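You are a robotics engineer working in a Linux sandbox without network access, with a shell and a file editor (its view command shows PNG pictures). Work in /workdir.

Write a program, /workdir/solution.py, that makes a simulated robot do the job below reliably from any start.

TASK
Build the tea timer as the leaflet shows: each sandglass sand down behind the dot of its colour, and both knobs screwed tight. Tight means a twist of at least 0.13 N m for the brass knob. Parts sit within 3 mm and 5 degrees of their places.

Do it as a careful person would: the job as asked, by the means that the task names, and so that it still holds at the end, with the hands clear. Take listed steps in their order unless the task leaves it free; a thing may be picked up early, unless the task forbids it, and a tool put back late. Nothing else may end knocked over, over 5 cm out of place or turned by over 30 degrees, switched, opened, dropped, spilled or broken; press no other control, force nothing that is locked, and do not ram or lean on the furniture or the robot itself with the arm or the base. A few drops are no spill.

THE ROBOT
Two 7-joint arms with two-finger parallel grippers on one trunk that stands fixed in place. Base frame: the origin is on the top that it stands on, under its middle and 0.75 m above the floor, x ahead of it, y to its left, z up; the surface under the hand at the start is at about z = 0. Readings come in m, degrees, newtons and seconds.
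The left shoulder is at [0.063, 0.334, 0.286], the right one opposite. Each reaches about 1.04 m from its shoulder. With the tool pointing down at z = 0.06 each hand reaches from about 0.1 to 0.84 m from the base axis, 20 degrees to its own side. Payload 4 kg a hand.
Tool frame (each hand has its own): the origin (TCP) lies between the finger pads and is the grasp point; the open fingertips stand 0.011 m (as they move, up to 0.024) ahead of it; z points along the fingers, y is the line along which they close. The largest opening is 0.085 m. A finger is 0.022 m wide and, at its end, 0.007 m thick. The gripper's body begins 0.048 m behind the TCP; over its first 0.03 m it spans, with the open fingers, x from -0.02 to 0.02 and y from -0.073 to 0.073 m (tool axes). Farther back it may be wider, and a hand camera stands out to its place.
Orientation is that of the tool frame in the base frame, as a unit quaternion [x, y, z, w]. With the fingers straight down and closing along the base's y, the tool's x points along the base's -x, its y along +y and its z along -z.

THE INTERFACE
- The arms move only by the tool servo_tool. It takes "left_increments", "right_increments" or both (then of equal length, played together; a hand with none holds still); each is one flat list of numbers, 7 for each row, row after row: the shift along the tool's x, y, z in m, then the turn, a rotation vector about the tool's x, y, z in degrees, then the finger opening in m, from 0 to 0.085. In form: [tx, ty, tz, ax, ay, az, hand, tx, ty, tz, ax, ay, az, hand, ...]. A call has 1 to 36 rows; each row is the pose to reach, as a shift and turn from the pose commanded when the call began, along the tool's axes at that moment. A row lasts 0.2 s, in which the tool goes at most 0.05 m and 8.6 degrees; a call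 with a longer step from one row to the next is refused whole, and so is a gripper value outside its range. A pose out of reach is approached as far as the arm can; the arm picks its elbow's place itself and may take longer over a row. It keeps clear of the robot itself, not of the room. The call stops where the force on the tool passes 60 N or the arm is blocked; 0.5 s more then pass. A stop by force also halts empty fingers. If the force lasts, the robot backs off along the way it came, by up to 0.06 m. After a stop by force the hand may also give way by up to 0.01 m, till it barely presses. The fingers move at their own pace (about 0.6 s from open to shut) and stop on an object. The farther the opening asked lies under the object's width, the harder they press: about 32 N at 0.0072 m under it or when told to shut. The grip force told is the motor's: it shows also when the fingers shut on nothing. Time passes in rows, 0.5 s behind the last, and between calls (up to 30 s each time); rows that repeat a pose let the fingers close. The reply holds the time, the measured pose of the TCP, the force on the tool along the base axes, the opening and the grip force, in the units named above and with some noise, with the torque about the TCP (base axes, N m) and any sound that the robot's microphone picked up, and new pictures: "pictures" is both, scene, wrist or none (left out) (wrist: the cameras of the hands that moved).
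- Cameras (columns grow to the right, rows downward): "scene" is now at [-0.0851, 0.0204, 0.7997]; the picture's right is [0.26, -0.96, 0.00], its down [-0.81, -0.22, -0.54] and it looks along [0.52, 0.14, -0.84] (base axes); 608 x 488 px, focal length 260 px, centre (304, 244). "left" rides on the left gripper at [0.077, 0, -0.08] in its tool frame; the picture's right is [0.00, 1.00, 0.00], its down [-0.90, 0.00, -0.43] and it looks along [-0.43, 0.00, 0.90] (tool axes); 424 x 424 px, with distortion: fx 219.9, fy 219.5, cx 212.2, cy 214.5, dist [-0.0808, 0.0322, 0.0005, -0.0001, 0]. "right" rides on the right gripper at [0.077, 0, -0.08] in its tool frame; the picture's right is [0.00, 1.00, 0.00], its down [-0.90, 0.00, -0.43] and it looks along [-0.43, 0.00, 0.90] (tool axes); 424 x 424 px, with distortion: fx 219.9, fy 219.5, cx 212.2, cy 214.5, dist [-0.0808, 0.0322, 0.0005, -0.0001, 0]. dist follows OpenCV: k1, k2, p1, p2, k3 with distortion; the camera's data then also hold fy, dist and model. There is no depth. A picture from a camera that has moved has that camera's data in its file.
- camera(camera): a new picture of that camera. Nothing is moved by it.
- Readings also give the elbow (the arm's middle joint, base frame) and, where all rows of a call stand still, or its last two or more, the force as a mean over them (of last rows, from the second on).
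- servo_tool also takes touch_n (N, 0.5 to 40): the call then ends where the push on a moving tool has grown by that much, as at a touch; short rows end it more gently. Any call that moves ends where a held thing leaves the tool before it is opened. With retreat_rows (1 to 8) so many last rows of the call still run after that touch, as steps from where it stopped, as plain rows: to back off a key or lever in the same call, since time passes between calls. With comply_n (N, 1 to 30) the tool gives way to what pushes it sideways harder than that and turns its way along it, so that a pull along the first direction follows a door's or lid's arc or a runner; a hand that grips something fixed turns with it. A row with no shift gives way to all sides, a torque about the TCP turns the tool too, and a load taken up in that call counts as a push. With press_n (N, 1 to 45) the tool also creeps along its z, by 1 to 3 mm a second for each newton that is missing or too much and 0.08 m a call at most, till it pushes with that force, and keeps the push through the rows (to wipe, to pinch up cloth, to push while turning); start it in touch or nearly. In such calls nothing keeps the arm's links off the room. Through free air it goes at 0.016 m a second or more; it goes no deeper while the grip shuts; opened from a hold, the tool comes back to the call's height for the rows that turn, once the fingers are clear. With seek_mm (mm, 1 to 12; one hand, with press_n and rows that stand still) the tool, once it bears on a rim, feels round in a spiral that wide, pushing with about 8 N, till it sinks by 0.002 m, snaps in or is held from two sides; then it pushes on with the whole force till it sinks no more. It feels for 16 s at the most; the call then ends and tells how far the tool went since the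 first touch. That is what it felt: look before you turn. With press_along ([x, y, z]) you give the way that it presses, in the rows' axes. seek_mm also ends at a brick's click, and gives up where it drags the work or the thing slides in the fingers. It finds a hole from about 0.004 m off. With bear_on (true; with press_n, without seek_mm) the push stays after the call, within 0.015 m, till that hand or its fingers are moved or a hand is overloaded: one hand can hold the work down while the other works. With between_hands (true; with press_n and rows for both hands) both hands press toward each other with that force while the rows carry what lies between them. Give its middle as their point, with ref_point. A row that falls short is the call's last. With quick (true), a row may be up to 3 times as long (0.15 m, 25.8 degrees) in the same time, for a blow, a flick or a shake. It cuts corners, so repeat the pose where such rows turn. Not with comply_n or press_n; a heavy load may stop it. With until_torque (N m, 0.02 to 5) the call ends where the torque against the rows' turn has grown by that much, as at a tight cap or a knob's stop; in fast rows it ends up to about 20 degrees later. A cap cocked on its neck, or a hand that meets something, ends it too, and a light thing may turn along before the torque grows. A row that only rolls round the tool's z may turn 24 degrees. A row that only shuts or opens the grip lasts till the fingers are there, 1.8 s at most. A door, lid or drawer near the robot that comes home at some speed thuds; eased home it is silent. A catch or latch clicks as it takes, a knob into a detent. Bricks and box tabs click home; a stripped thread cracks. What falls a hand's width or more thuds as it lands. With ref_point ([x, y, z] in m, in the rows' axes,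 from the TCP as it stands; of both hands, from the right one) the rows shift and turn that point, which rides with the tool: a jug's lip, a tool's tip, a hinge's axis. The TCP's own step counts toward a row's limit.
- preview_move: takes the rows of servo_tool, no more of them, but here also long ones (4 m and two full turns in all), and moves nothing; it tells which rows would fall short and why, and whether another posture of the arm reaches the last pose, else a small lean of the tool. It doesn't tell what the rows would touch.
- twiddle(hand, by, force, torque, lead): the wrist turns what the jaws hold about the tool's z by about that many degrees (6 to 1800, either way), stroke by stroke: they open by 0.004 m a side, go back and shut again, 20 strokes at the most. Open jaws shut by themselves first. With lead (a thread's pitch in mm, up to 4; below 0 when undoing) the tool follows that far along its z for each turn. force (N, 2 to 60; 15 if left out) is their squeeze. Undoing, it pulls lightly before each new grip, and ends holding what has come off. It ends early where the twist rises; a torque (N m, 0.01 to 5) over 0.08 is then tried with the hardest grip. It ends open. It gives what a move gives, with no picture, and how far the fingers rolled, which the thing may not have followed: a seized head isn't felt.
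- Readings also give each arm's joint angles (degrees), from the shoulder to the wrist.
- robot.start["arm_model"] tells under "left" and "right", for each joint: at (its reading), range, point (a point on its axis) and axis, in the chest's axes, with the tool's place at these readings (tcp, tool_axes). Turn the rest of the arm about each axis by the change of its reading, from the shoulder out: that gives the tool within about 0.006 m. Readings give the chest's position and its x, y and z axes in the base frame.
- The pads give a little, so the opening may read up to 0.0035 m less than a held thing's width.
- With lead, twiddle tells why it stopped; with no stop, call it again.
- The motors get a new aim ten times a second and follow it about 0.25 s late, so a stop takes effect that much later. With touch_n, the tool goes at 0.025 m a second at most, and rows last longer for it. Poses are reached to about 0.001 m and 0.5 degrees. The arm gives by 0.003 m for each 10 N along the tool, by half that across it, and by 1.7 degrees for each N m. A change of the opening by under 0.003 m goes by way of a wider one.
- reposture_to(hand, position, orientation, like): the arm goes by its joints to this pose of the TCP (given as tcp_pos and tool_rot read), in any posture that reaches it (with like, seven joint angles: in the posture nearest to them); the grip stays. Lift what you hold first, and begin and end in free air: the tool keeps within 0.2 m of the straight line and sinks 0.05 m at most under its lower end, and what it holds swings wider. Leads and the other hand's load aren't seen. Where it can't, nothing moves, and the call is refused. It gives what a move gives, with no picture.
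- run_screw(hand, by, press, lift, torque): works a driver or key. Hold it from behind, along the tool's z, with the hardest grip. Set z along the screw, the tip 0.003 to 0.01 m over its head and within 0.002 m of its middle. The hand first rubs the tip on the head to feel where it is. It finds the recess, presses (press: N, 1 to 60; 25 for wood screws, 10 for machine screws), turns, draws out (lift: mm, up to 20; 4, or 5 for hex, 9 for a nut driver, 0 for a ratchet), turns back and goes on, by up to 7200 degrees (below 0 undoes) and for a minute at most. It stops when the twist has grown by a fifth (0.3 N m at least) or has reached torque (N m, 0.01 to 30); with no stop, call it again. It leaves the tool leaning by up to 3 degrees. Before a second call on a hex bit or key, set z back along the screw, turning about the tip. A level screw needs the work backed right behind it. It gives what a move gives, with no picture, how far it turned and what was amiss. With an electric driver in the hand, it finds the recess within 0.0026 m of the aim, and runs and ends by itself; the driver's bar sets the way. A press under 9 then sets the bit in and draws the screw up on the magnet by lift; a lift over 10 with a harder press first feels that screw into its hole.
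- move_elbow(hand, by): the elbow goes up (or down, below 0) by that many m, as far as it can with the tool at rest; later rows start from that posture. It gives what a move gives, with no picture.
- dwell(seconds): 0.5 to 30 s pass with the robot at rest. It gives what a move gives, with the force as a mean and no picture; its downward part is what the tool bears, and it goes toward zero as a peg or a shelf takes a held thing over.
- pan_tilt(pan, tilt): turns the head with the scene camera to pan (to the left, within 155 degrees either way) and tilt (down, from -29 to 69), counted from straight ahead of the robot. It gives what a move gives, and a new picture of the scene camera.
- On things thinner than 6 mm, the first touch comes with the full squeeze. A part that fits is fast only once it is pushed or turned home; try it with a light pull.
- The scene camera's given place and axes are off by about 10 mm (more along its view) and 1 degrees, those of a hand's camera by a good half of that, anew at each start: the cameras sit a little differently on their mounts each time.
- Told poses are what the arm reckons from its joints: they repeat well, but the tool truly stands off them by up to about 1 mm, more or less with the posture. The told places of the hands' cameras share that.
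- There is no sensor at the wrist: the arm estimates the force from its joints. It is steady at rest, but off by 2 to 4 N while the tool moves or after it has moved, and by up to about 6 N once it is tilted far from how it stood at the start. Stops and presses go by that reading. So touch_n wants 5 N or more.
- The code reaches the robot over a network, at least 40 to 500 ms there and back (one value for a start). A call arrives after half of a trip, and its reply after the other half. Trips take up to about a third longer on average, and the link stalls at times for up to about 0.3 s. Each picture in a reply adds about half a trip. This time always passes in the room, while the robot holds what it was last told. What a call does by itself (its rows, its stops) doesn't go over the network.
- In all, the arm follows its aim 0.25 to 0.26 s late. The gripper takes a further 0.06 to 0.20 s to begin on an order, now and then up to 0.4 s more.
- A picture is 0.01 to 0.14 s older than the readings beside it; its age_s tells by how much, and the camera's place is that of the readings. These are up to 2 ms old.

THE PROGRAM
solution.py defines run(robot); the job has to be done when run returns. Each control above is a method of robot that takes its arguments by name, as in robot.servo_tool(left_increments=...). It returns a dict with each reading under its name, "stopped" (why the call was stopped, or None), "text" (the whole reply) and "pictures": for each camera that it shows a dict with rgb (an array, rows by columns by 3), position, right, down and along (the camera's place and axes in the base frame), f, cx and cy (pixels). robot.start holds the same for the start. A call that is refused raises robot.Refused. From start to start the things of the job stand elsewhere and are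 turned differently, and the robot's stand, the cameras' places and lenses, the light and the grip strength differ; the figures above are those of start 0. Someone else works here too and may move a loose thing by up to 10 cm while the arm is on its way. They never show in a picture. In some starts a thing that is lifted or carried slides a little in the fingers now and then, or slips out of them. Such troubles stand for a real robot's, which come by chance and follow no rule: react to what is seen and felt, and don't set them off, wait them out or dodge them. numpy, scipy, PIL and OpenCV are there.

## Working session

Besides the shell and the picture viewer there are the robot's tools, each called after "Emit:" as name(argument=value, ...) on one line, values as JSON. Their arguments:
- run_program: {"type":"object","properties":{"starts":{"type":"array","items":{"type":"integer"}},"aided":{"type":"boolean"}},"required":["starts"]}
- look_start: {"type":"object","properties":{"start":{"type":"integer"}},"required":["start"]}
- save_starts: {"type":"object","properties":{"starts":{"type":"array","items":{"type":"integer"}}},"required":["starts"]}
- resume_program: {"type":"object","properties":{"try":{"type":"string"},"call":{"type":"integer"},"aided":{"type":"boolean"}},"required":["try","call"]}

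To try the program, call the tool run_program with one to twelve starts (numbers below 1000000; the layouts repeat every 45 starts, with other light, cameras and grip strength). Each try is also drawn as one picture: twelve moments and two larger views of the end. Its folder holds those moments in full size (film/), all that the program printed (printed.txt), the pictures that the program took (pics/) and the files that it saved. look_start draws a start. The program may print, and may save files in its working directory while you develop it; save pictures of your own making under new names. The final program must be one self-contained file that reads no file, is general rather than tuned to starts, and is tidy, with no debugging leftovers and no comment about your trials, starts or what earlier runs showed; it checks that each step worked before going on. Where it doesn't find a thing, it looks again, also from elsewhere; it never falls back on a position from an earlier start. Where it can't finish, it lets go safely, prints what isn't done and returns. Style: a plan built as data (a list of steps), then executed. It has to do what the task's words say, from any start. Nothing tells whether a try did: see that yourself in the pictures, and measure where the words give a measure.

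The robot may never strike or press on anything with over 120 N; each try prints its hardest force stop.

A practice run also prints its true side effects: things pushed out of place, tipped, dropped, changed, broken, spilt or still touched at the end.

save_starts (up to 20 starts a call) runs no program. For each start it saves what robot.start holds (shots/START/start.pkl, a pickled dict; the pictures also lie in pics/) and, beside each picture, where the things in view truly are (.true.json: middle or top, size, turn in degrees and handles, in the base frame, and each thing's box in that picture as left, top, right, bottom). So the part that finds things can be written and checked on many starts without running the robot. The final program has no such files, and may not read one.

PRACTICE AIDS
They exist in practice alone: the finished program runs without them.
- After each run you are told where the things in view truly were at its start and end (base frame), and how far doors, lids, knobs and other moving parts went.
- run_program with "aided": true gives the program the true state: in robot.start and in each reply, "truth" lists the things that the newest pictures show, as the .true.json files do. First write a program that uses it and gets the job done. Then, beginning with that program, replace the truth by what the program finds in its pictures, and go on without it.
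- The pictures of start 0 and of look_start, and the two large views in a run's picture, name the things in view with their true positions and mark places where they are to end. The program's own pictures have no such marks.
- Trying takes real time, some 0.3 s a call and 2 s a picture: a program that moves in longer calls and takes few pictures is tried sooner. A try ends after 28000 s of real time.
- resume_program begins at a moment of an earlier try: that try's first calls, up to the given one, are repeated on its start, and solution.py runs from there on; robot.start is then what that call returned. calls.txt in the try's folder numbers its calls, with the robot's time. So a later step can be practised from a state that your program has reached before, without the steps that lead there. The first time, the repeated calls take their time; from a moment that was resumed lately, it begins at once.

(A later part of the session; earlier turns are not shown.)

```bash
cd /workdir && cat src/00_head.py src/60_bench.py src/50_rig.py
```

```text
"""Builds the tea timer of the leaflet: sandglasses, pillars, top plate, knobs.

The job is the list PLAN at the end of this file. Every part is found with the hand
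cameras, picked with a grasp that also suits its place, measured in the fingers, lowered
by touch and looked at again. Lengths are in metres and angles in degrees unless a table
says otherwise; a pose is a 4 x 4 matrix in the base frame.
"""
import contextlib
import itertools
from collections import namedtuple
from dataclasses import dataclass

import cv2
import numpy as np
from scipy import ndimage
from scipy.optimize import least_squares
from scipy.sparse.csgraph import dijkstra
from scipy.spatial.transform import Rotation

MM = 1e-3
X, Y, Z = np.eye(3)
HANDS = ("left", "right")


class Trouble(Exception):
    """A step did not work out as planned."""


class NoWay(Trouble):
    """An arm cannot get to where it is wanted; nothing has moved."""


class FootMoved(Trouble):
    """The foot does not show where it was."""


class Missing(Trouble):
    """A part has been looked for everywhere in vain."""


# ---------------------------------------------------------------- the bench

# Where a part belongs: on which post of the foot, and how high its middle is as it enters and when it sits.
Seat = namedtuple("Seat", "kind post entry height")
ANCHORED, ADRIFT = 0.2 * MM, 1.5 * MM  # the sway of a watching camera, with and without a correction against the timer
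TABLE = box((-2, -2, -1), (2, 2, 0))
UNSEEN = [box((0.16, -0.6, 0), (2, 2, 0.27)), box((-1, 0.44, 0), (2, 2, 2)), box((0.66, -2, 0), (2, 2, 2))]


def surroundings(foot):
    room = [box((-1, 0.54, 0), (2, 2, 2), foot), box((0.31, -0.1, 0), (1, 0.55, 0.31), foot), box((0.45, -2, 0), (2, 2, 2), foot)]
    room += [drum(foot @ shift((x, y, 0)), 0.041, 0, 0.073) for x in (0.174, 0.275) for y in (-0.013, 0.075)]
    return room + [drum(foot @ shift((0.218, -0.13, 0)), 0.07, 0, 0.152), box((0.155, -0.245, 0), (0.265, -0.13, 0.27), foot),
                   box((0.19, -0.13, 0.1), (0.26, -0.04, 0.152), foot)]


class Bench:
    """What is known about the things on the table, and the looking that keeps it up to date."""

    def __init__(self, robot, kinds):
        self.rig = Rig(robot, lambda: self.solids() + self.unseen)
        self.mounts = {hand: np.zeros(6) for hand in HANDS}
        self.room, self.unseen = [], UNSEEN
        self.foot, self.colours = None, None
        self.unused = list(kinds)   # the parts that are neither built in nor held
        self.loose = []             # sightings of those
        self.built = {}             # (kind, post): its seat

    def seat_pose(self, seat):
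        posts = {"left rod": ROD_Y[0], "right rod": ROD_Y[1], "middle": 0.0, **dict(zip(self.colours, SOCKET_Y))}
        return self.foot @ shift((0, posts[seat.post], seat.height)) @ turn(Z, 90)

    def timer(self):
        """The foot with all that is built on it."""
        if self.foot is None:
            return []
        rods = [drum(self.foot @ shift(Y * y), 0.003, 0, ROD_TOP) for y in ROD_Y]
        parts = [placed(seat.kind, self.seat_pose(seat)) for seat in self.built.values()]
        return [box((-0.04, -0.09, 0), (0.04, 0.09, FOOT_TOP), self.foot)] + rods + parts

    def solids(self):
        return [TABLE] + self.room + self.timer() + [placed(seen.kind, seen.pose) for seen in self.loose]

    def forget(self, part):
        self.loose = [seen for seen in self.loose if seen is not part]

    @contextlib.contextmanager
    def without(self, part):
        """Leaves a loose part out of account for a while."""
        loose = self.loose
        self.forget(part)
        try:
            yield
        finally:
            self.loose = loose

    def snap(self, hand):
        return self.rig.snap(hand, self.mounts[hand])

    def tour(self, hand, target, reach, count):
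        """Pictures of the target from different sides."""
        self.rig.park(other(hand))
        views = []

        def known(rays):
            return sum(6 * np.exp(-(angle(rays, view.ray(target)) / 32) ** 2) for view in views)

        while len(views) < count and self.rig.face(hand, target, reach, (20, 35, 50), known):
            views.append(self.snap(hand))
        return views

    def nearer_hand(self, point):
        return HANDS[int(point[1] < 0)]

    def inspect(self, target, reach, count=3):
        """A tour with the nearer hand or, if that gets too few views, with the other as well."""
        hand = self.nearer_hand(target)
        views = self.tour(hand, target, reach, count)
        return views if len(views) > 1 else views + self.tour(other(hand), target, reach, count - len(views))

    def spot_foot(self, hands):
        """Looks over the table from above till the three dots show."""
        for hand, y in itertools.product(hands, (0, 0.15, -0.15)):
            middle = np.array([0.28, y, 0])
            for view in self.tour(hand, middle, 0.45, 1):
                score, foot, colours = spot_foot(view, middle, 0.25)
                if score > 0.5 and self.colours in (None, colours):
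                    self.foot, self.colours = foot, colours
                    return hand
        raise Trouble("the foot is not to be seen")

    def calibrate(self, hand):
        for reach in (0.22, 0.25):
            views = self.tour(hand, self.foot[:3, 3] + 0.03 * Z, reach, 4)
            found = calibrate(views, self.foot, self.colours) if views else Fit(None, 0)
            if found.support > FOUND:
                self.foot = found.pose
                return
            self.mounts[hand][:] = 0
            self.spot_foot([hand])
        raise Trouble(f"the {hand} camera gets no clear view of the foot")

    def landmarks(self):
        """The pieces by which the timer is recognised: dots, rods, and the sandglasses and plate once they sit."""
        seats = [seat for seat in self.built.values() if seat.kind not in (PILLAR, KNOB)]
        return foot_pieces(self.colours) + [Piece(carry(np.linalg.inv(self.foot) @ self.seat_pose(seat), piece.points), piece.colour)
                                            for seat in seats for piece in seat.kind.pieces]

    def screens(self):
        """The parts that may hide a landmark."""
        return ([placed(seat.kind, self.seat_pose(seat)) for seat in self.built.values() if seat.kind not in GLASSES.values()]
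                + [placed(seen.kind, seen.pose) for seen in self.loose])

    def shows_foot(self, views, screens):
        """Whether enough of the timer's outline is open to the views to measure it by."""
        lines = [line for view in views for line in outline(view, self.landmarks(), self.foot, self.screens() + screens)]
        return sum(len(points) for points, _, _ in lines) > 40 * len(views)

    def track_foot(self, views, screens=()):
        """Follows the foot, which slides easily, and tells whether the views still show it."""
        stayed, moved = (fit(self.landmarks(), self.foot, views, (way, way, 0.02, 0.01, 0.01, way / 2), self.screens() + list(screens))
                         for way in (1, 5))
        found = moved if moved.support > stayed.support + 0.04 else stayed
        if found.support > TRACKED:
            self.foot = found.pose
        return found.support > TRACKED

    def anchor(self, view, point, screens):
        """Puts a view's camera right against the timer, so that the arm's errors drop out. Gives the correction."""
        view.sway = ANCHORED
        found = fit(self.landmarks(), self.foot, [view], (1, 1, 0.7, 0.1, 0.1, 0.1), self.screens() + screens, shift(point), (3, 2, 2))
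        correction = self.foot @ np.linalg.inv(found.pose)
        view.told = correction @ view.told
        return correction

    def find_foot(self, hand):
        """Looks for the foot where it was, then all over the table."""
        for _ in range(2):
            views = self.tour(hand, self.foot[:3, 3] + 0.05 * Z, 0.25, 3)
            if self.track_foot(views):
                return
            last = self.foot
            for score, foot, colours in sorted((spot_foot(view, last[:3, 3], 0.15) for view in views), key=lambda spot: -spot[0]):
                self.foot = foot if colours == self.colours else last
                if self.track_foot(views):
                    return
            self.foot = last
            self.spot_foot([hand])
        raise Trouble("the foot is not to be seen")

    def review(self, views, centre, span, guess=None):
        """Measures the loose parts round the centre anew and searches there for those that are missing."""
        for part in [seen for seen in self.loose if length(seen.pose[:2, 3] - centre[:2]) < span]:
            self.forget(part)
            solids = self.solids()
            again = sight(part.kind, part.pose, views, solids)
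            if again.merit > SURE:
                self.loose.append(again)
            elif again.merit > FOUND or sum(view.sees(carry(part.pose, part.kind.inside), solids).all() for view in views) < 2:
                self.loose.append(part)
        missing = list(self.unused)
        for part in self.loose:
            missing.remove(part.kind)
        found = identify(missing, views, np.r_[centre[:2] - span, 0], np.r_[centre[:2] + span, 0.13],
                         self.solids()[1:], [guess] if guess else [])
        self.loose += found
        return found

    def scan(self, spot):
        self.review(self.inspect(spot, 0.3), spot, 0.2)

    def hunting_spots(self):
        sideways = (0.22, -0.22, 0, 0.4, -0.4)
        return [self.foot[:3, 3] * (0, 1, 0) + (x, y, 0.03) for x in (0.28, 0.42, 0.12) for y in sideways]

    def survey(self):
        """Finds the foot, learns how the cameras sit, and finds the parts on both sides."""
        for hand in HANDS:
            self.rig.slide(hand, raised(self.rig.pose(hand), max(0.36 - self.rig.pose(hand)[2, 3], 0)), 0.04)
        for hand in HANDS:
            self.rig.park(hand)
        self.spot_foot(HANDS)
        self.room, self.unseen = surroundings(shift(self.foot[:3, 3])), [box((0.1, -0.5, 0), (0.45, 0.5, 0.1))]
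        for hand in HANDS:
            self.calibrate(hand)
        self.room = surroundings(shift(self.foot[:3, 3]))
        for spot in self.hunting_spots()[:3]:
            if len(self.loose) < len(self.unused):
                self.scan(spot)
        self.unseen = []

    def locate(self, kind, near):
        """A fresh, close sighting of a loose part of this kind. Looks about for it, first round `near`."""
        spots = sorted(self.hunting_spots(), key=lambda spot: length(spot - near))
        spots.insert(0, near * (1, 1, 0) + 0.03 * Z)
        for _ in range(len(spots) + 10):
            known = [seen for seen in self.loose if seen.kind is kind]
            if known:
                guess = min(known, key=lambda seen: length(seen.pose[:3, 3] - near))
                centre = guess.pose[:3, 3]
                views = self.inspect(centre, 0.22 if kind is PLATE else 0.19)
                self.forget(guess)
                for seen in self.review(views, centre, 0.14, guess):
                    if seen.kind is kind and length(seen.pose[:3, 3] - centre) < 0.03:
                        return seen, views
                spots.insert(0, centre * (1, 1, 0) + 0.03 * Z)
            elif spots:
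                self.scan(spots.pop(0))
        raise Missing(f"the {kind.name} is nowhere to be seen")


# ---------------------------------------------------------------- moving

CAMERA = np.array([0.077, 0, -0.08])
AIMS = along(CAMERA, [(-0.26, side, 0.97) for side in (0, 0.45, -0.45)])  # into the clear part of a hand's picture
WIDE_OPEN = 0.085
PARKED = np.array([4.0, -22, 0, 80, 0, 65, 0])  # joint angles: high over its own shoulder, out of the other's way
ESCAPES = unit(np.array([Z, Z + X, Z - X, Z + Y, Z - Y]))  # the ways in which a hand may get out of a tight spot
TRAVEL_GAP, VIEW_GAP = 0.015, 0.02
NOTHING = np.zeros((0, 4))

# A way to a pose: its cost, and the joint angles at the pose and at the end of each move that starts there.
Reach = namedtuple("Reach", "cost pose joints ends")
OUT_OF_REACH = Reach(np.inf, None, None, None)


def other(hand):
    return HANDS[1 - HANDS.index(hand)]


class Rig:
    """The robot's controls, with moves that keep clear of what `scenery` returns."""

    def __init__(self, robot, scenery):
        self.robot, self.state, self.scenery = robot, robot.start, scenery
        self.arms = {hand: Arm(hand, robot.start) for hand in HANDS}
        self.opening = {hand: WIDE_OPEN for hand in HANDS}
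        self.load = {hand: NOTHING for hand in HANDS}
        self.random = np.random.default_rng(0)
        head = np.array(robot.start["pictures"]["scene"]["position"])
        self.stand = [drum(np.eye(4), 0.065, 0, 0.08), box((-0.06, -0.04, 0.06), (0.095, 0.04, 0.12)),
                      capsule((0.005, 0, 0.1), head, 0.035), capsule(head, head + 0.1 * Z, 0.12),
                      box((-2, -0.01, 0), (-0.1, 0.01, 2)), box((-2, -2, 0), (-0.33, 2, 2))]
        self.stand += [capsule(arm.shoulder * (1, 1, 0), arm.shoulder, 0.055) for arm in self.arms.values()]

    def pose(self, hand):
        turned = Rotation.from_quat(self.state[hand + "_tool_rot"]).as_rotvec()
        return shift(self.state[hand + "_tcp_pos"]) @ spin(turned)

    def joints(self, hand):
        return np.array(self.state[hand + "_joint angles"])

    def balls(self, hand):
        return np.vstack([hand_balls(self.state[hand + "_opening"]), self.load[hand]])

    def obstacles(self, hand, alone=False):
        """All that the arm has to keep clear of; if `alone`, once the other arm is parked."""
        rival = other(hand)
        joints = PARKED if alone else self.joints(rival)
        solids = self.stand + self.scenery() + self.arms[rival].solids(joints, self.state[rival + "_opening"])
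        if len(self.load[rival]):
            solids.append(capsule(*carry(self.arms[rival].frames(joints)[2], self.load[rival][[0, -1], :3]), 0.022))
        return solids

    def call(self, control, **arguments):
        """Runs a control and tells why it stopped early, if it did."""
        try:
            self.state = getattr(self.robot, control)(**arguments)
        except self.robot.Refused as refusal:
            raise NoWay(f"{control} was refused: {refusal}") from None
        return self.state["stopped"]

    def rows(self, hand, steps, **options):
        rows = np.c_[steps[:, :3, 3], np.degrees(rotation_vector(steps)), np.full(len(steps), self.opening[hand])]
        return self.call("servo_tool", **{hand + "_increments": rows.ravel().tolist()}, **options)

    def slide(self, hand, goal, stride=0.02, **options):
        """Moves the tool in a straight line, `stride` per row."""
        while True:
            step = np.linalg.inv(self.pose(hand)) @ goal
            count = int(max(length(step[:3, 3]) / stride, np.degrees(length(rotation_vector(step))) / 8)) + 1
            stopped = self.rows(hand, between(np.eye(4), step, count)[:36], **options)
            if stopped or count <= 36:
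                return stopped

    def hold_still(self, hand, count, **options):
        return self.rows(hand, np.tile(np.eye(4), (count, 1, 1)), **options)

    def grip(self, hand, opening):
        if opening != self.opening[hand]:
            self.opening[hand] = opening
            self.hold_still(hand, 4)
        return self.state[hand + "_opening"]

    def reach(self, hand, pose, ends, balls, solids, gap=0.0):
        """The best posture for a pose from which the servo can also go straight to each of the `ends`."""
        arm = self.arms[hand]
        joints, cost = arm.postures(pose, solids)
        cost = cost + np.abs(joints - self.joints(hand)).max(-1) / 300
        best = [i for i in np.argsort(cost)[:10] if np.isfinite(cost[i])]
        if not best:
            return OUT_OF_REACH
        lines = [between(pose, end, 9) for end in ends]
        tracks = [arm.follow(joints[best], [pose], 4)]
        tracks += [arm.follow(tracks[0][:, 0], line) for line in lines]
        every = np.concatenate(tracks, 1)
        error = np.abs(arm.frames(every)[2] - np.concatenate([[pose], *lines])).max((1, 2, 3))
        tight = crowding(arm.gaps(every, balls, solids) - gap, np.r_[LINK_RADII, balls[:, 3]])
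        cost = np.where(error < 0.002, cost[best] + (arm.strain(every) + tight).max(-1), np.inf)
        i = np.argmin(cost)
        return Reach(cost[i], pose, tracks[0][i, 0], [track[i, -1] for track in tracks[1:]])

    def easiest(self, hand, poses, ends, balls, solids):
        """The best reach among several poses, each with its own ends."""
        every = np.stack([poses, *ends], 1)
        rough = crowding(ball_gaps(every, balls, solids), balls[:, 3]).max(-1)
        free = np.flatnonzero(np.isfinite(rough))
        if len(free):
            rough[free] += self.arms[hand].postures(every[free], solids)[1].min(-1).max(-1)
        best = OUT_OF_REACH
        for i in np.argsort(rough)[:6]:
            if rough[i] + 0.3 < best.cost:
                best = min(best, self.reach(hand, poses[i], every[i, 1:], balls, solids), key=lambda way: way.cost)
        return best

    def route(self, hand, goal, barred):
        """Stops in joint space that lead to the goal without the barred legs, by a roadmap that is checked as needed."""
        arm, start = self.arms[hand], self.joints(hand)
        balls, solids = self.balls(hand), self.obstacles(hand)
        stops = [start, goal, PARKED]
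        for joints, way in itertools.product((start, goal), ESCAPES):
            line = shift(np.arange(1, 9)[:, None] * 0.03 * way) @ arm.frames(joints)[2]
            stops += list(arm.follow(joints, line)[[1, 3, 7]])
        stops, checked = np.array(stops), {}
        for _ in range(6):
            gaps = np.minimum(arm.gaps(stops, balls, solids).min(-1) - 0.001, TRAVEL_GAP)
            usable = (gaps >= TRAVEL_GAP) & np.isfinite(arm.strain(stops))
            usable[:2] = True
            weights = (np.abs(stops[:, None] - stops).max(-1) + 20) * np.outer(usable, usable)
            while True:
                for (i, j), free in checked.items():
                    weights[i, j] *= free
                before = dijkstra(weights, indices=0, return_predecessors=True)[1]
                path = [1]
                while before[path[0]] >= 0:
                    path.insert(0, before[path[0]])
                if path[0] != 0:
                    break
                for i, j in zip(path, path[1:]):
                    if (i, j) not in checked:
                        line = np.linspace(stops[i], stops[j], int(np.abs(stops[i] - stops[j]).max() / 1.5) + 2)
                        checked[i, j] = (arm.gaps(line, balls, solids).min() >= min(gaps[i], gaps[j])
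                                         and all(np.abs(stops[[i, j]] - leg).max() > 10 for leg in barred))
                if all(checked[leg] for leg in zip(path, path[1:])):
                    return stops[path]
            pairs = self.random.choice(stops[usable], (2, 25))
            blend = pairs[0] + self.random.random((25, 1)) * (pairs[1] - pairs[0])
            stops = np.vstack([stops, blend + self.random.normal(0, 20, (25, 7))])
        raise NoWay(f"the {hand} arm has no free way")

    def travel(self, hand, goal):
        """Takes the arm to the joint angles through free air, by another route where the robot refuses one."""
        barred = []
        for _ in range(6):
            stops = self.route(hand, goal, barred)
            for leg in zip(stops, stops[1:]):
                if not self._swing(hand, *leg):
                    barred.append(leg)
                    break
            else:
                return
        raise NoWay(f"the {hand} arm has no free way")

    def _swing(self, hand, start, end):
        """One leg in joint space, split as long as the tool would stray far. Tells whether it ended as planned."""
        joints = np.linspace(start, end, 21)
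        tools = self.arms[hand].frames(joints)[2]
        track = tools[:, :3, 3]
        line = np.linspace(track[0], track[-1], 21)
        if length(track - line).max() > 0.12 or track[:, 2].min() < line[:, 2].min() - 0.03:
            return self._swing(hand, start, joints[10]) and self._swing(hand, joints[10], end)
        if np.abs(end - start).max() > 0.2:
            quaternion = Rotation.from_matrix(tools[-1, :3, :3]).as_quat()
            try:
                stopped = self.call("reposture_to", hand=hand, position=track[-1].tolist(),
                                    orientation=quaternion.tolist(), like=end.tolist())
            except NoWay:
                return False
            if stopped:
                raise Trouble(f"the {hand} arm was stopped: {stopped}")
        return np.abs(self.joints(hand) - end).max() < 25

    def face(self, hand, target, reach, slants, dislike, reserved=()):
        """Takes the camera to a clear view of the target, from a direction that `dislike` puts little cost on."""
        solids, balls = self.obstacles(hand) + list(reserved), self.balls(hand)
        rays = np.array([leaning[:3, 2] for leaning in leanings(180 - np.array(slants), 20)])
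        reaches = reach * np.array([1, 1.2, 1.45])
        lines = target - rays[:, None] * np.arange(0.02, reach, 0.005)[:, None]
        cost = dislike(rays) + 4 * (1 - ramp(distance(lines, solids)[:, 6:].min(-1), 0, 0.02))
        cost += 2 * (distance(lines[:, :6], reserved).min(-1) < 0.002)
        cameras = along(target - reaches[:, None, None] * rays, rays)
        poses = cameras[:, :, None, None] @ turn(Z, np.arange(0, 360, 45))[:, None] @ np.linalg.inv(AIMS)
        cost = cost[:, None, None] + np.array([0, 1, 2.2])[:, None, None, None] + np.tile([0, 0.8, 0.8], (8, 1))
        poses, cost = poses.reshape(-1, 4, 4), cost.ravel()
        free = np.flatnonzero(ball_gaps(poses, balls, solids).min(-1) > VIEW_GAP + 0.003)
        free = free[np.argsort(cost[free])[:1000]]
        joints, awkward = self.arms[hand].postures(poses[free], solids)
        cost = cost[free] + (1.5 * awkward + np.abs(joints - self.joints(hand)).max(-1) / 80).min(-1)
        for i in free[np.argsort(cost)[:min(np.isfinite(cost).sum(), 25)]]:
            way = self.reach(hand, poses[i], [], balls, solids, VIEW_GAP)
            if np.isfinite(way.cost):
                with contextlib.suppress(NoWay):
                    self.travel(hand, way.joints)
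                    return True
        return False

    def park(self, hand):
        """Takes an arm out of the way. Where it is hemmed in, the other arm goes first, and then it rises by touch."""
        for attempt, name in enumerate([hand, other(hand)] * 4):
            if attempt > 2 and self.pose(name)[2, 3] < 0.33:
                self.slide(name, raised(self.pose(name), 0.05), 0.005, touch_n=10)
            with contextlib.suppress(NoWay):
                if np.abs(self.joints(name) - PARKED).max() > 10:
                    self.travel(name, PARKED)
                if name == hand:
                    return
        raise NoWay(f"the {hand} arm is hemmed in")

    def snap(self, hand, mount):
        picture = self.robot.camera(camera=hand)["pictures"][hand]
        near = [name for name in HANDS if length(self.pose(name)[:3, 3] - self.pose(hand)[:3, 3]) < 0.3]
        return View(picture, mount, [(self.pose(name), self.state[name + "_opening"]) for name in near])
```

```bash
cd /workdir && cat runs/015_start467/log.txt | cut -c1-220
```

```text
[17 t46] calib left [-1.2 -3.3  6.4] [ 0.5 -0.2 -0. ] [ 244.7 -100.     0. ] 0.85
[30 t78] calib right [-1.1 -1.2 -0.3] [-0.  -0.6 -0.3] [244.9 -99.5  -0.1] 0.88
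[38 t97] review 3 red sandglass 0.95 err[-0.1  0.5 -1.1] tilt 0/0 | green sandglass 0.94 err[-0.6 -0.5 -1. ] tilt 67/68 | yellow sandglass 0.93 err[-0.1  0.5 -0. ] tilt 0/0
[48 t126] review 3 top plate 0.89 err[-0.  -0.1 -1.5] tilt 0/0 | brass knob 0.92 err[ 0.2 -0.9 -1.8] tilt 0/0 | pillar 0.92 err[ 0.4 -0.  -0. ] tilt 0/0 | pillar 0.90 err[ 0.3  1.3 -0.1] tilt 0/0 | brass knob 0.80 err[-0
[60 t159] review 3 green sandglass 0.96 err[-0.8  0.1 -0.1] tilt 67/68
[60 t159] choose green sandglass [259.2  14.1  26.9] left 6.8 lean 35 open 42
[69 t188]   slide off [ 3.2  1.7 -0.3] [  87.3   55.7   37.2   81.4  -14.5   80.4 -143.6]
[70 t189] picked left open 0.0241 grip 20.8 in hand [18.4  0.  47.4] [-32.9   0.  -46.9]
[74 t206]   gauge foot [240.6 -98.1] 2.9 s0.87 part 0.72/0.73 [21.5  0.5 48.7] -34.7 off [  4.5  -1.9 133.6] err[ 0.1 -0.   1. ] tilt 3/4
[78 t212]   gauge foot [240.3 -97.9] 3.3 s0.92 part 0.62/0.74 [21.9  0.8 49.4] -36.0 off [ 0.7  0.3 11.9] err[-0.3  0.4 -0.8] tilt 2/2
[81 t214]   gauge foot [240.2 -97.8] 3.3 s0.92 part 0.64/0.77 [21.6  0.9 49.5] -35.9 off [ 0.2  0.1 12.6] err[ 0.2  0.2 -0. ] tilt 0/0
[83 t220]   lower True -0.7 F [0.1 0.4 2. ] at [238.1 -57.6  65.8]
[85 t220]   gauge foot [240.1 -97.9] 3.3 s0.91 part 0.64/0.73 [21.8  1.  49.1] -36.2 off [-0.1  0.1 -0.3] err[-0.3  0.2  0. ] tilt 0/0
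[87 t224]   let go [237.7 -57.8  66. ]
[89 t224] seated True 0.87 [ 0.  -0.  -0.6] err[-0.   0.2 -0.2] tilt 1/0 foot [240.3 -97.8] 3.4 s0.89
[97 t242] review 3 yellow sandglass 1.02 err[-0.8  0.1  0. ] tilt 0/0
[97 t242] choose yellow sandglass [283.2 170.1  57. ] left 1.5 lean 20 open 42
[106 t262] picked left open 0.0237 grip 16.5 in hand [11.3  0.  48.7] [-19.3   0.  -53.9]
[111 t271]   gauge foot [239.8 -98.4] 3.3 s0.80 part 0.23/0.11 wide 0.66 [15.2 -0.1 55. ] -19.8 off [ -0.1  -0.7 129.1] err[-0.3  0.   1.5] tilt 1/1
[115 t278]   gauge foot [239.9 -98.2] 3.2 s0.78 part 0.66/0.78 [15.8  0.5 56.2] -20.5 off [-0.9  0.1 11.2] err[-1.  -0.  -0.4] tilt 1/1
[117 t284]   lower True -0.4 F [-0.9  0.5 -0.3] at [240.1 -98.   66.1]
[119 t284]   gauge foot [239.8 -98.2] 3.2 s0.79 part 0.53/0.71 [15.5  0.4 56.6] -20.1 off [ 0.5  0.5 -0.6] err[-0.6  0.4 -0.2] tilt 0/0
[121 t289]   let go [240.4 -97.6  65.8]
[123 t289] seated True 0.77 [ 0.4  0.6 -0.6] err[-0.6  0.8 -0.2] tilt 1/0 foot [240.  -97.9] 3.1 s0.82
[134 t311] review 3 red sandglass 0.92 err[-0.7  0.2  0.2] tilt 0/0
[134 t311] choose red sandglass [198.3 179.2  56.2] right 1.5 lean 20 open 42
[147 t340] picked right open 0.0237 grip 17.0 in hand [12.   0.  48.7] [-19.7   0.  -53.8]
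[153 t350]   gauge foot [240.5 -97.4] 3.2 s0.72 part 0.00/0.60 wide 0.30 [11.8 -0.  49.5] -19.2 off [ -1.3  -0.9 135.8] err[-0.4 -0.2 -0.7] tilt 1/1
[157 t358]   gauge foot [240.2 -97.3] 3.7 s0.64 part 0.52/0.73 [12.2  0.3 48.2] -20.1 off [ 1.4  0.8 13.8] err[ 0.1 -0.3  0.3] tilt 1/1
[159 t364]   lower True -0.0 F [0.  1.5 0.2] at [ 242.8 -136.6   66.5]
[161 t364]   gauge foot [240.2 -97.4] 3.5 s0.67 part 0.44/0.61 [12.1 -0.1 49. ] -19.9 off [-0.4  0.4 -0.7] err[ 0.3  0.1 -0.3] tilt 0/1
[163 t369]   let go [ 242.3 -136.9   65.7]
[165 t369] seated True 0.66 [-1.6  0.2 -1.6] err[-1.  -0.  -1.1] tilt 1/0 foot [240.1 -97.4] 3.7 s0.71
[177 t395] review 3 pillar 0.94 err[0.3 1.8 0.2] tilt 0/0
[177 t395] choose pillar [ 289.3 -277.2   50.2] left 0.5 lean 0 open 38
[191 t425] picked left open 0.0192 grip 15.8 in hand [ 0.6  0.  40.3] [ -0.3   0.  -57.3]
[197 t438]   gauge foot [240.1 -98.3] 3.4 s0.65 part 0.80/0.51 [ 2.1  0.2 38.3] 0.0 off [ -0.2  -0.6 133.1] err[ 0.7 -0.9  1.4] tilt 0/0
[201 t441]   gauge foot [240.  -98.3] 3.1 s0.64 part 0.74/0.50 [ 2.5  0.2 38. ] 0.7 off [ -0.   -0.2 114.3] err[ 0.1 -1.4  1.6] tilt 1/0
[204 t455]   lower True 1.6 F [0.2 1.1 0.8] at [236.5 -27.6  68.1]
[206 t455]   gauge foot [239.3 -97.9] 3.2 s0.59 part 0.54/0.12 wide 0.35 [ 1.7 -0.1 38.2] 1.4 off [ 1.3 -0.8  1.6] err[ 0.6 -0.7  1.9] tilt 1/0
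[208 t462]   let go [236.6 -26.7  67.9]
[210 t462] seated True 0.63 [ 0.3 -0.  -1.1] err[-0.3  0.5 -0.7] tilt 1/0 foot [239.4 -97.4] 3.2 s0.65
[224 t496] review 3 pillar 0.90 err[ 0.6  0.1 -0.1] tilt 0/0
[224 t496] choose pillar [ 308.6 -360.9   49.9] left 2.0 lean 20 open 38
[238 t530] picked left open 0.0196 grip 16.9 in hand [-11.3   0.   41. ] [ 20.    0.  -53.7]
[245 t540]   gauge foot [239.9 -98.5] 3.3 s0.70 part 0.81/0.31 [-10.1   0.5  40.5] 19.9 off [ -0.9  -0.2 131.7] err[ 0.2 -0.5  0.2] tilt 1/0
[249 t543]   gauge foot [240.2 -99.1] 3.5 s0.69 part 0.76/0.36 [-9.6  0.5 39.5] 19.6 off [  0.5   1.4 114.7] err[ 0.1 -0.5  1.2] tilt 0/0
[251 t553]   lower True 34.2 F [ 0.1  1.9 -0.5] at [ 244.2 -170.8  100.7]
[253 t556]   PRESS {} F [-1.6  3.6  3.2] at [ 244.1 -170.7   89.6]
[255 t560]   lower True 1.0 F [0.8 2.  0.5] at [ 244.6 -171.    67.5]
[257 t560]   gauge foot [240.  -98.4] 3.1 s0.52 part 0.38/0.36 wide 0.38 [-9.2  0.8 39.7] 19.1 off [ 0.4 -1.2  1.1] err[-0.6 -1.4  1.5] tilt 1/0
[259 t567]   let go [ 244.4 -171.4   67.5]
[261 t567] seated True 0.46 [ 0.2 -0.6 -1.1] err[-0.4 -0.7 -0.6] tilt 2/0 foot [240.3 -98.2] 3.3 s0.69
[271 t592] review 3 top plate 0.94 err[ 0.5 -0.8 -1.9] tilt 0/0
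[271 t592] choose top plate [ 184.5 -348.8   20.1] right 6.9 lean 45 open 58
[281 t616] picked right open 0.04 grip 17.5 in hand [ 0.4  0.  21.3] [-40.7   0.  -40.4]
[288 t635]   gauge foot [239.7 -97.9] 3.8 s0.65 part 0.50/0.83 [-0.5  0.2 19.2] -40.3 off [60.6  3.7 48.2] err[-0.6  0.9  1.6] tilt 1/0
[292 t641]   gauge foot [239.6 -97.4] 3.3 s0.67 part 0.65/0.90 [-0.5  0.  19.2] -40.6 off [ 0.3 -0.3 29.2] err[-0.   1.4  1.6] tilt 1/1
[294 t647]   lower True 6.8 F [-0.6  3.2  2.6] at [239.7 -96.9 121.3]
[296 t650]   PRESS {} F [-0.6  3.3  7.3] at [239.8 -96.7 121.1]
[298 t650]   gauge foot [239.8 -97.5] 3.7 s0.55 part 0.23/0.25 wide 0.58 [-0.8 -0.1 18.9] -37.5 off [-0.2  0.6  7.2] err[-0.4  1.2  1.5] tilt 5/4
[299 t653]   slide off [-0.2 -0.6 -2.7] [68.1 41.  -2.3 99.1 17.  79.2 14.3]
[300 t654]   lower True 1.2 F [-1.   2.6  0.5] at [239.7 -98.1 115.7]
[302 t654]   gauge foot [239.8 -97.2] 3.7 s0.62 part 0.46/0.74 [-0.  -0.  19.3] -37.5 off [-0.1 -0.7  0.5] err[-0.3  1.2  0.8] tilt 0/0
[304 t660]   let go [239.7 -97.8 114.8]
[306 t660] seated True 0.75 [-0.1 -1.4  0. ] err[-0.6  0.7  0.4] tilt 0/0 foot [239.4 -97. ] 3.4 s0.62
[317 t688] review 3 brass knob 0.82 err[ 0.2 -0.  -1.5] tilt 0/0
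[317 t688] choose brass knob [ 238.2 -290.    16.5] left 0.6 lean 0 open 45
[332 t722] picked left open 0.0264 grip 16.7 in hand [ 0.5  0.  21.5] [ -0.2   0.  -57.3]
[337 t734]   gauge foot [239.1 -98. ] 3.9 s0.80 part 0.58/0.78 [ 0.6  0.3 20.2] -0.3 off [ 0.6  1.3 31.2] err[-0.   0.3 -0. ] tilt 0/0
[341 t737]   gauge foot [239.1 -98. ] 4.0 s0.78 part 0.49/0.70 [ 1.1  0.5 20. ] -0.3 off [-0.2 -0.5 12.7] err[ 0.  -0.5  0.5] tilt 0/0
[342 t742]   lower True 0.6 F [0.5 0.2 1.9] at [234.8 -26.2 135.6]
[344 t742]   gauge foot [238.9 -97.3] 4.4 s0.83 part 0.40/0.69 [ 0.8  0.6 20. ] -0.3 off [ 1.1 -0.6  0.8] err[-0.3  0.1  0.6] tilt 0/0
[346 t748]   let go [234.7 -25.9 135.6]
[348 t748] seated True 0.72 [ 0.8 -0.7  0.1] err[-0.3 -0.2 -0.1] tilt 0/0 foot [239.3 -97.4] 4.4 s0.77
[359 t773] review 3 brass knob 0.89 err[ 0.4 -0.2 -1.6] tilt 0/0
[359 t773] choose brass knob [ 260.4 -411.2   16.4] left 1.6 lean 20 open 45
[374 t804] picked left open 0.0268 grip 18.8 in hand [-1.1  0.  21.5] [ 19.8   0.  -53.8]
[380 t818]   gauge foot [239.3 -97.7] 3.9 s0.80 part 0.33/0.31 wide 0.37 [-1.5  0.1 21.7] 19.9 off [ 0.5  0.3 29.4] err[ 0.8  0.9 -1.7] tilt 0/0
[384 t822]   gauge foot [239.4 -97.8] 3.9 s0.79 part 0.50/0.41 [-1.2  0.2 21.7] 19.9 off [-0.9 -0.  12.1] err[-0.5  0.5 -1.9] tilt 0/0
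[386 t828]   lower True 1.9 F [-0.1  0.8 -1. ] at [ 244.9 -169.3  136.9]
[388 t828]   gauge foot [239.6 -97.6] 4.0 s0.77 part 0.54/0.37 [-0.6  0.3 22.1] 19.8 off [-0.4 -0.2  1.8] err[-0.7  0.4 -1.3] tilt 0/0
[390 t833]   let go [ 244.3 -169.6  136.7]
[392 t833] seated True 0.74 [ 0.   0.1 -1.4] err[ 0.9  0.1 -1.5] tilt 0/0 foot [239.5 -98.3] 4.2 s0.82
[400 t923] twiddle 990.0 None [234.9 -25.6 149.3] foot [239.4 -98.5] 4.0 s0.62
[408 t1008] twiddle 990.0 None [235.6 -25.  149.2] foot [239.3 -98.5] 4.2 s0.63
[416 t1047] STOP twiddle the twist at the wrist rose to the torque asked for
[416 t1047] twiddle 187.0 the twist at the wrist rose to the torque asked for [234.7 -25.  150.3] foot [239.4 -98.2] 4.0 s0.62
[426 t1068] seated True 0.81 [0.5 0.3 0. ] err[-0.2 -0.  -0.2] tilt 0/0 foot [239.6 -97.3] 4.3 s0.73
[435 t1150] twiddle 960.0 None [ 244.8 -169.4  148.7] foot [239.5 -98.1] 4.2 s0.59
[442 t1233] twiddle 960.0 None [ 244.6 -169.1  148.2] foot [239.7 -98.4] 4.2 s0.60
[449 t1280] STOP twiddle the twist at the wrist rose to the torque asked for
[449 t1280] twiddle 253.0 the twist at the wrist rose to the torque asked for [ 245.  -169.1  151. ] foot [240.  -98.3] 4.0 s0.59
[459 t1299] seated True 0.81 [-0.4 -0.4 -0.4] err[ 0.7  0.7 -0.5] tilt 0/0 foot [239.7 -97.3] 4.2 s0.82
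```

View /workdir/runs/015_start467/film.png

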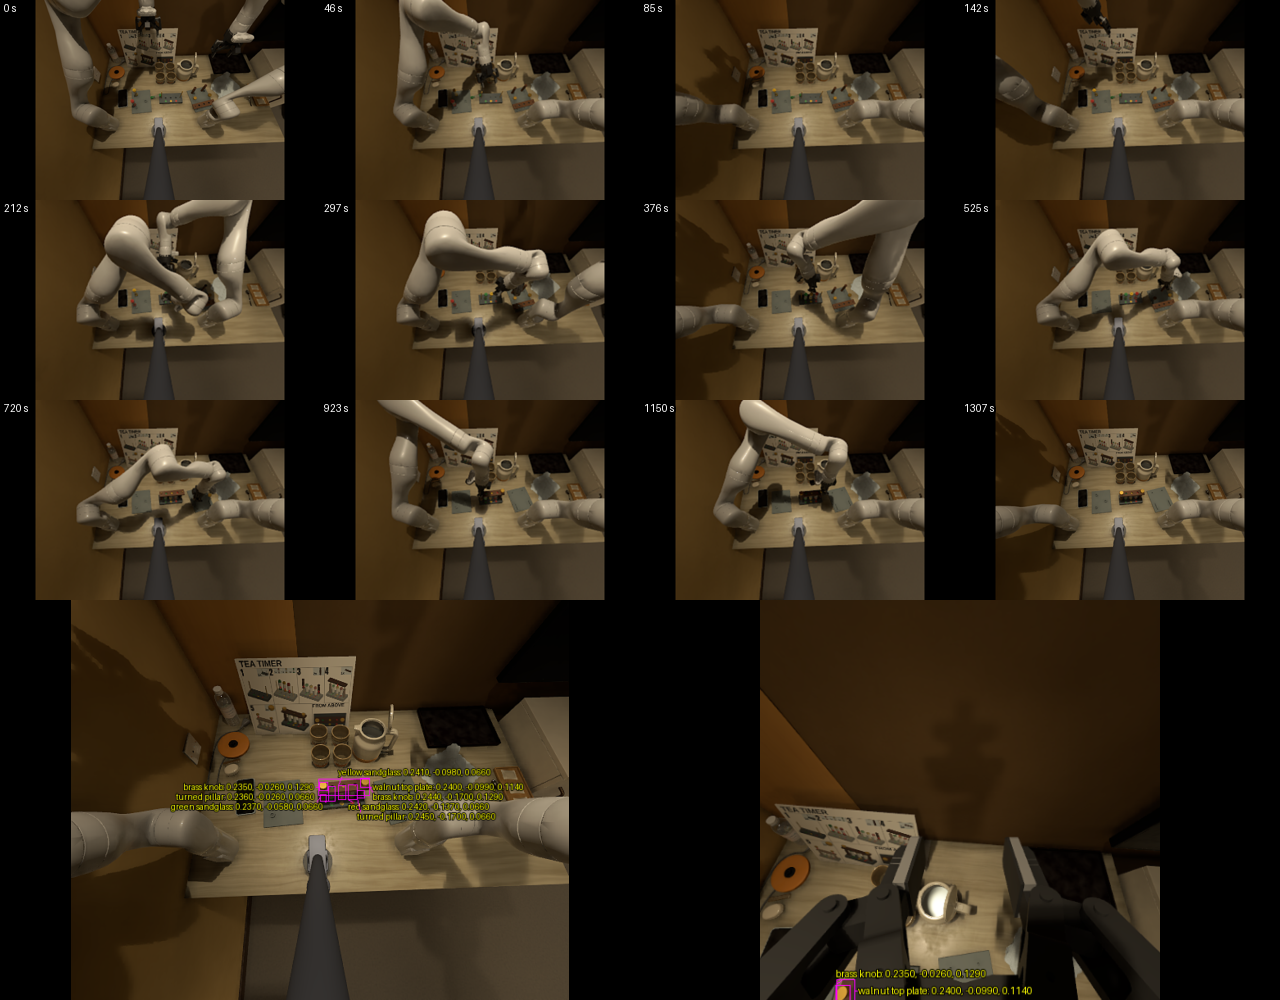

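```bash
cd /workdir && cat dev/tx.py dev/pics.py; sed -n 58,76p runs/015_start467/calls.txt | cut -c1-200
```

```text
"""tx.py START from to : calls of a tape, in short"""
from restore import *
T=full(sys.argv[1])
for n in range(int(sys.argv[2]),int(sys.argv[3])+1):
    name,a,r=T[n]
    if name=='camera': print(n,'camera',a['camera']); continue
    h=a.get('hand') or ('left' if 'left_increments' in a else 'right')
    o={k:(np.round(v,2).tolist() if k not in('hand',) else v) for k,v in a.items() if 'incr' not in k and k not in('position','orientation','hand')}
    if name=='servo_tool': rows=np.array(a[h+'_increments']).reshape(-1,7); o['rows']=len(rows); o['last']=(rows[-1]*[1e3,1e3,1e3,1,1,1,1e3]).round(1).tolist()
    if isinstance(r,str): print(n,name,h,o,'REFUSED'); continue
    print(n,name[:6],h[0],o,f"t{r['time_s']:.0f}",np.array(r[h+'_tcp_pos'])*1000,'F',np.array(r[h+'_ft_force']),'q',np.round(r[h+'_joint angles']).astype(int),round(r[h+'_opening']*1000,1),(r['stopped'] or '')[:100])
"""pics.py START call... : montage of the pictures of these calls"""
import sys; from replay import tape; from recs import *
want=[int(a) for a in sys.argv[2:]]; ims=[]
for n,x in enumerate(tape(sys.argv[1])):
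    if n in want and not isinstance(x[2],str):
        for k,p in (x[2].get('pictures') or {}).items(): ims.append(lab(gam(p['rgb'])[::-1,::-1] if k!='scene' else gam(p['rgb']),f'{n} {k}'))
    if n>=max(want): break
montage(ims,min(3,len(ims)))
58 153.6 s reposture_to
59 159.0 s reposture_to
60 159.2 s camera
61 162.6 s servo_tool
62 165.3 s reposture_to
63 173.1 s reposture_to
64 174.6 s servo_tool
65 174.8 s camera
66 176.0 s servo_tool
67 179.5 s servo_tool
68 185.8 s servo_tool
69 188.0 s servo_tool
70 189.3 s servo_tool
71 199.9 s reposture_to
72 205.8 s reposture_to
73 206.0 s camera
74 206.3 s camera
75 207.8 s servo_tool
76 211.7 s servo_tool
```

```bash
cd /workdir/dev && python tx.py ../runs/015_start467 60 74; python pics.py ../runs/015_start467 56 60 65 73 74
```

```text
60 camera left
61 servo_ l {'rows': 4, 'last': [0.0, 0.0, 0.0, 0.0, 0.0, 0.0, 42.0]} t163 [290.3  65.3 114.8] F [-0.3  1.3 -0.7] q [ 20  38   0 111 -38  62  27] 42.0 
62 repost l {'like': [36.92, 31.08, -2.82, 82.76, -38.19, 80.52, -7.91]} t165 [ 289.7 -104.8  285.1] F [-2.1  1.7  1.5] q [ 36  31  -4  83 -38  80  -8] 42.4 
63 repost l {'like': [86.56, 55.71, 36.96, 72.93, -14.17, 87.95, -145.23]} t173 [264.2 -58.3 107.2] F [0.2 0.7 0.5] q [  87   56   37   73  -15   88 -145] 42.4 
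64 servo_ l {'rows': 4, 'last': [0.6, -0.0, 19.6, -0.3, 0.1, 0.0, 42.0]} t175 [263.2 -46.9  91. ] F [1.1 0.4 1.1] q [  87   56   37   77  -14   84 -145] 42.0 
65 camera left
66 servo_ l {'rows': 1, 'last': [-0.4, 0.3, -0.3, 0.5, 0.0, -0.1, 42.0]} t176 [263.3 -47.3  91.5] F [-0.8  0.6 -1.1] q [  87   56   37   76  -15   85 -144] 42.0 
67 servo_ l {'touch_n': 7, 'rows': 14, 'last': [-0.4, 0.4, 40.3, -0.3, -0.0, 0.0, 42.0]} t180 [262.4 -26.6  57.1] F [0.4 1.3 1.4] q [  87   57   36   82  -16   78 -144] 42.0 
68 servo_ l {'rows': 4, 'last': [0.0, 0.0, 0.0, 0.0, 0.0, 0.0, 15.0]} t186 [260.  -26.7  57.6] F [-3.2  2.1  2.3] q [  87   57   36   82  -16   78 -144] 28.3 
69 servo_ l {'rows': 5, 'last': [10.6, -0.2, -17.0, -0.0, 0.0, -0.0, 15.0]} t188 [263.2 -25.   77.3] F [-0.9  4.3 -2. ] q [  87   56   37   81  -14   80 -144] 24.1 
70 servo_ l {'rows': 3, 'last': [26.8, 0.0, -42.2, 0.0, 0.0, -0.0, 15.0]} t189 [262.4 -25.1 127.6] F [ 1.   2.8 -0.7] q [  88   51   38   80  -12   86 -144] 24.1 
71 repost l {'like': [71.65, 31.91, -24.94, 87.69, 40.61, 87.92, 43.58]} t200 [234.5 -65.6 252.2] F [-0.6  1.   1. ] q [ 72  32 -24  88  40  88  44] 23.7 
72 repost r {'like': [18.28, 43.13, -21.65, 84.02, -7.39, 83.34, -96.18]} t206 [335.4 -51.8 169.8] F [ 3.6 -0.9 -0.1] q [ 19  43 -20  84  -8  83 -96] 85.2 
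73 camera right
74 camera left
```

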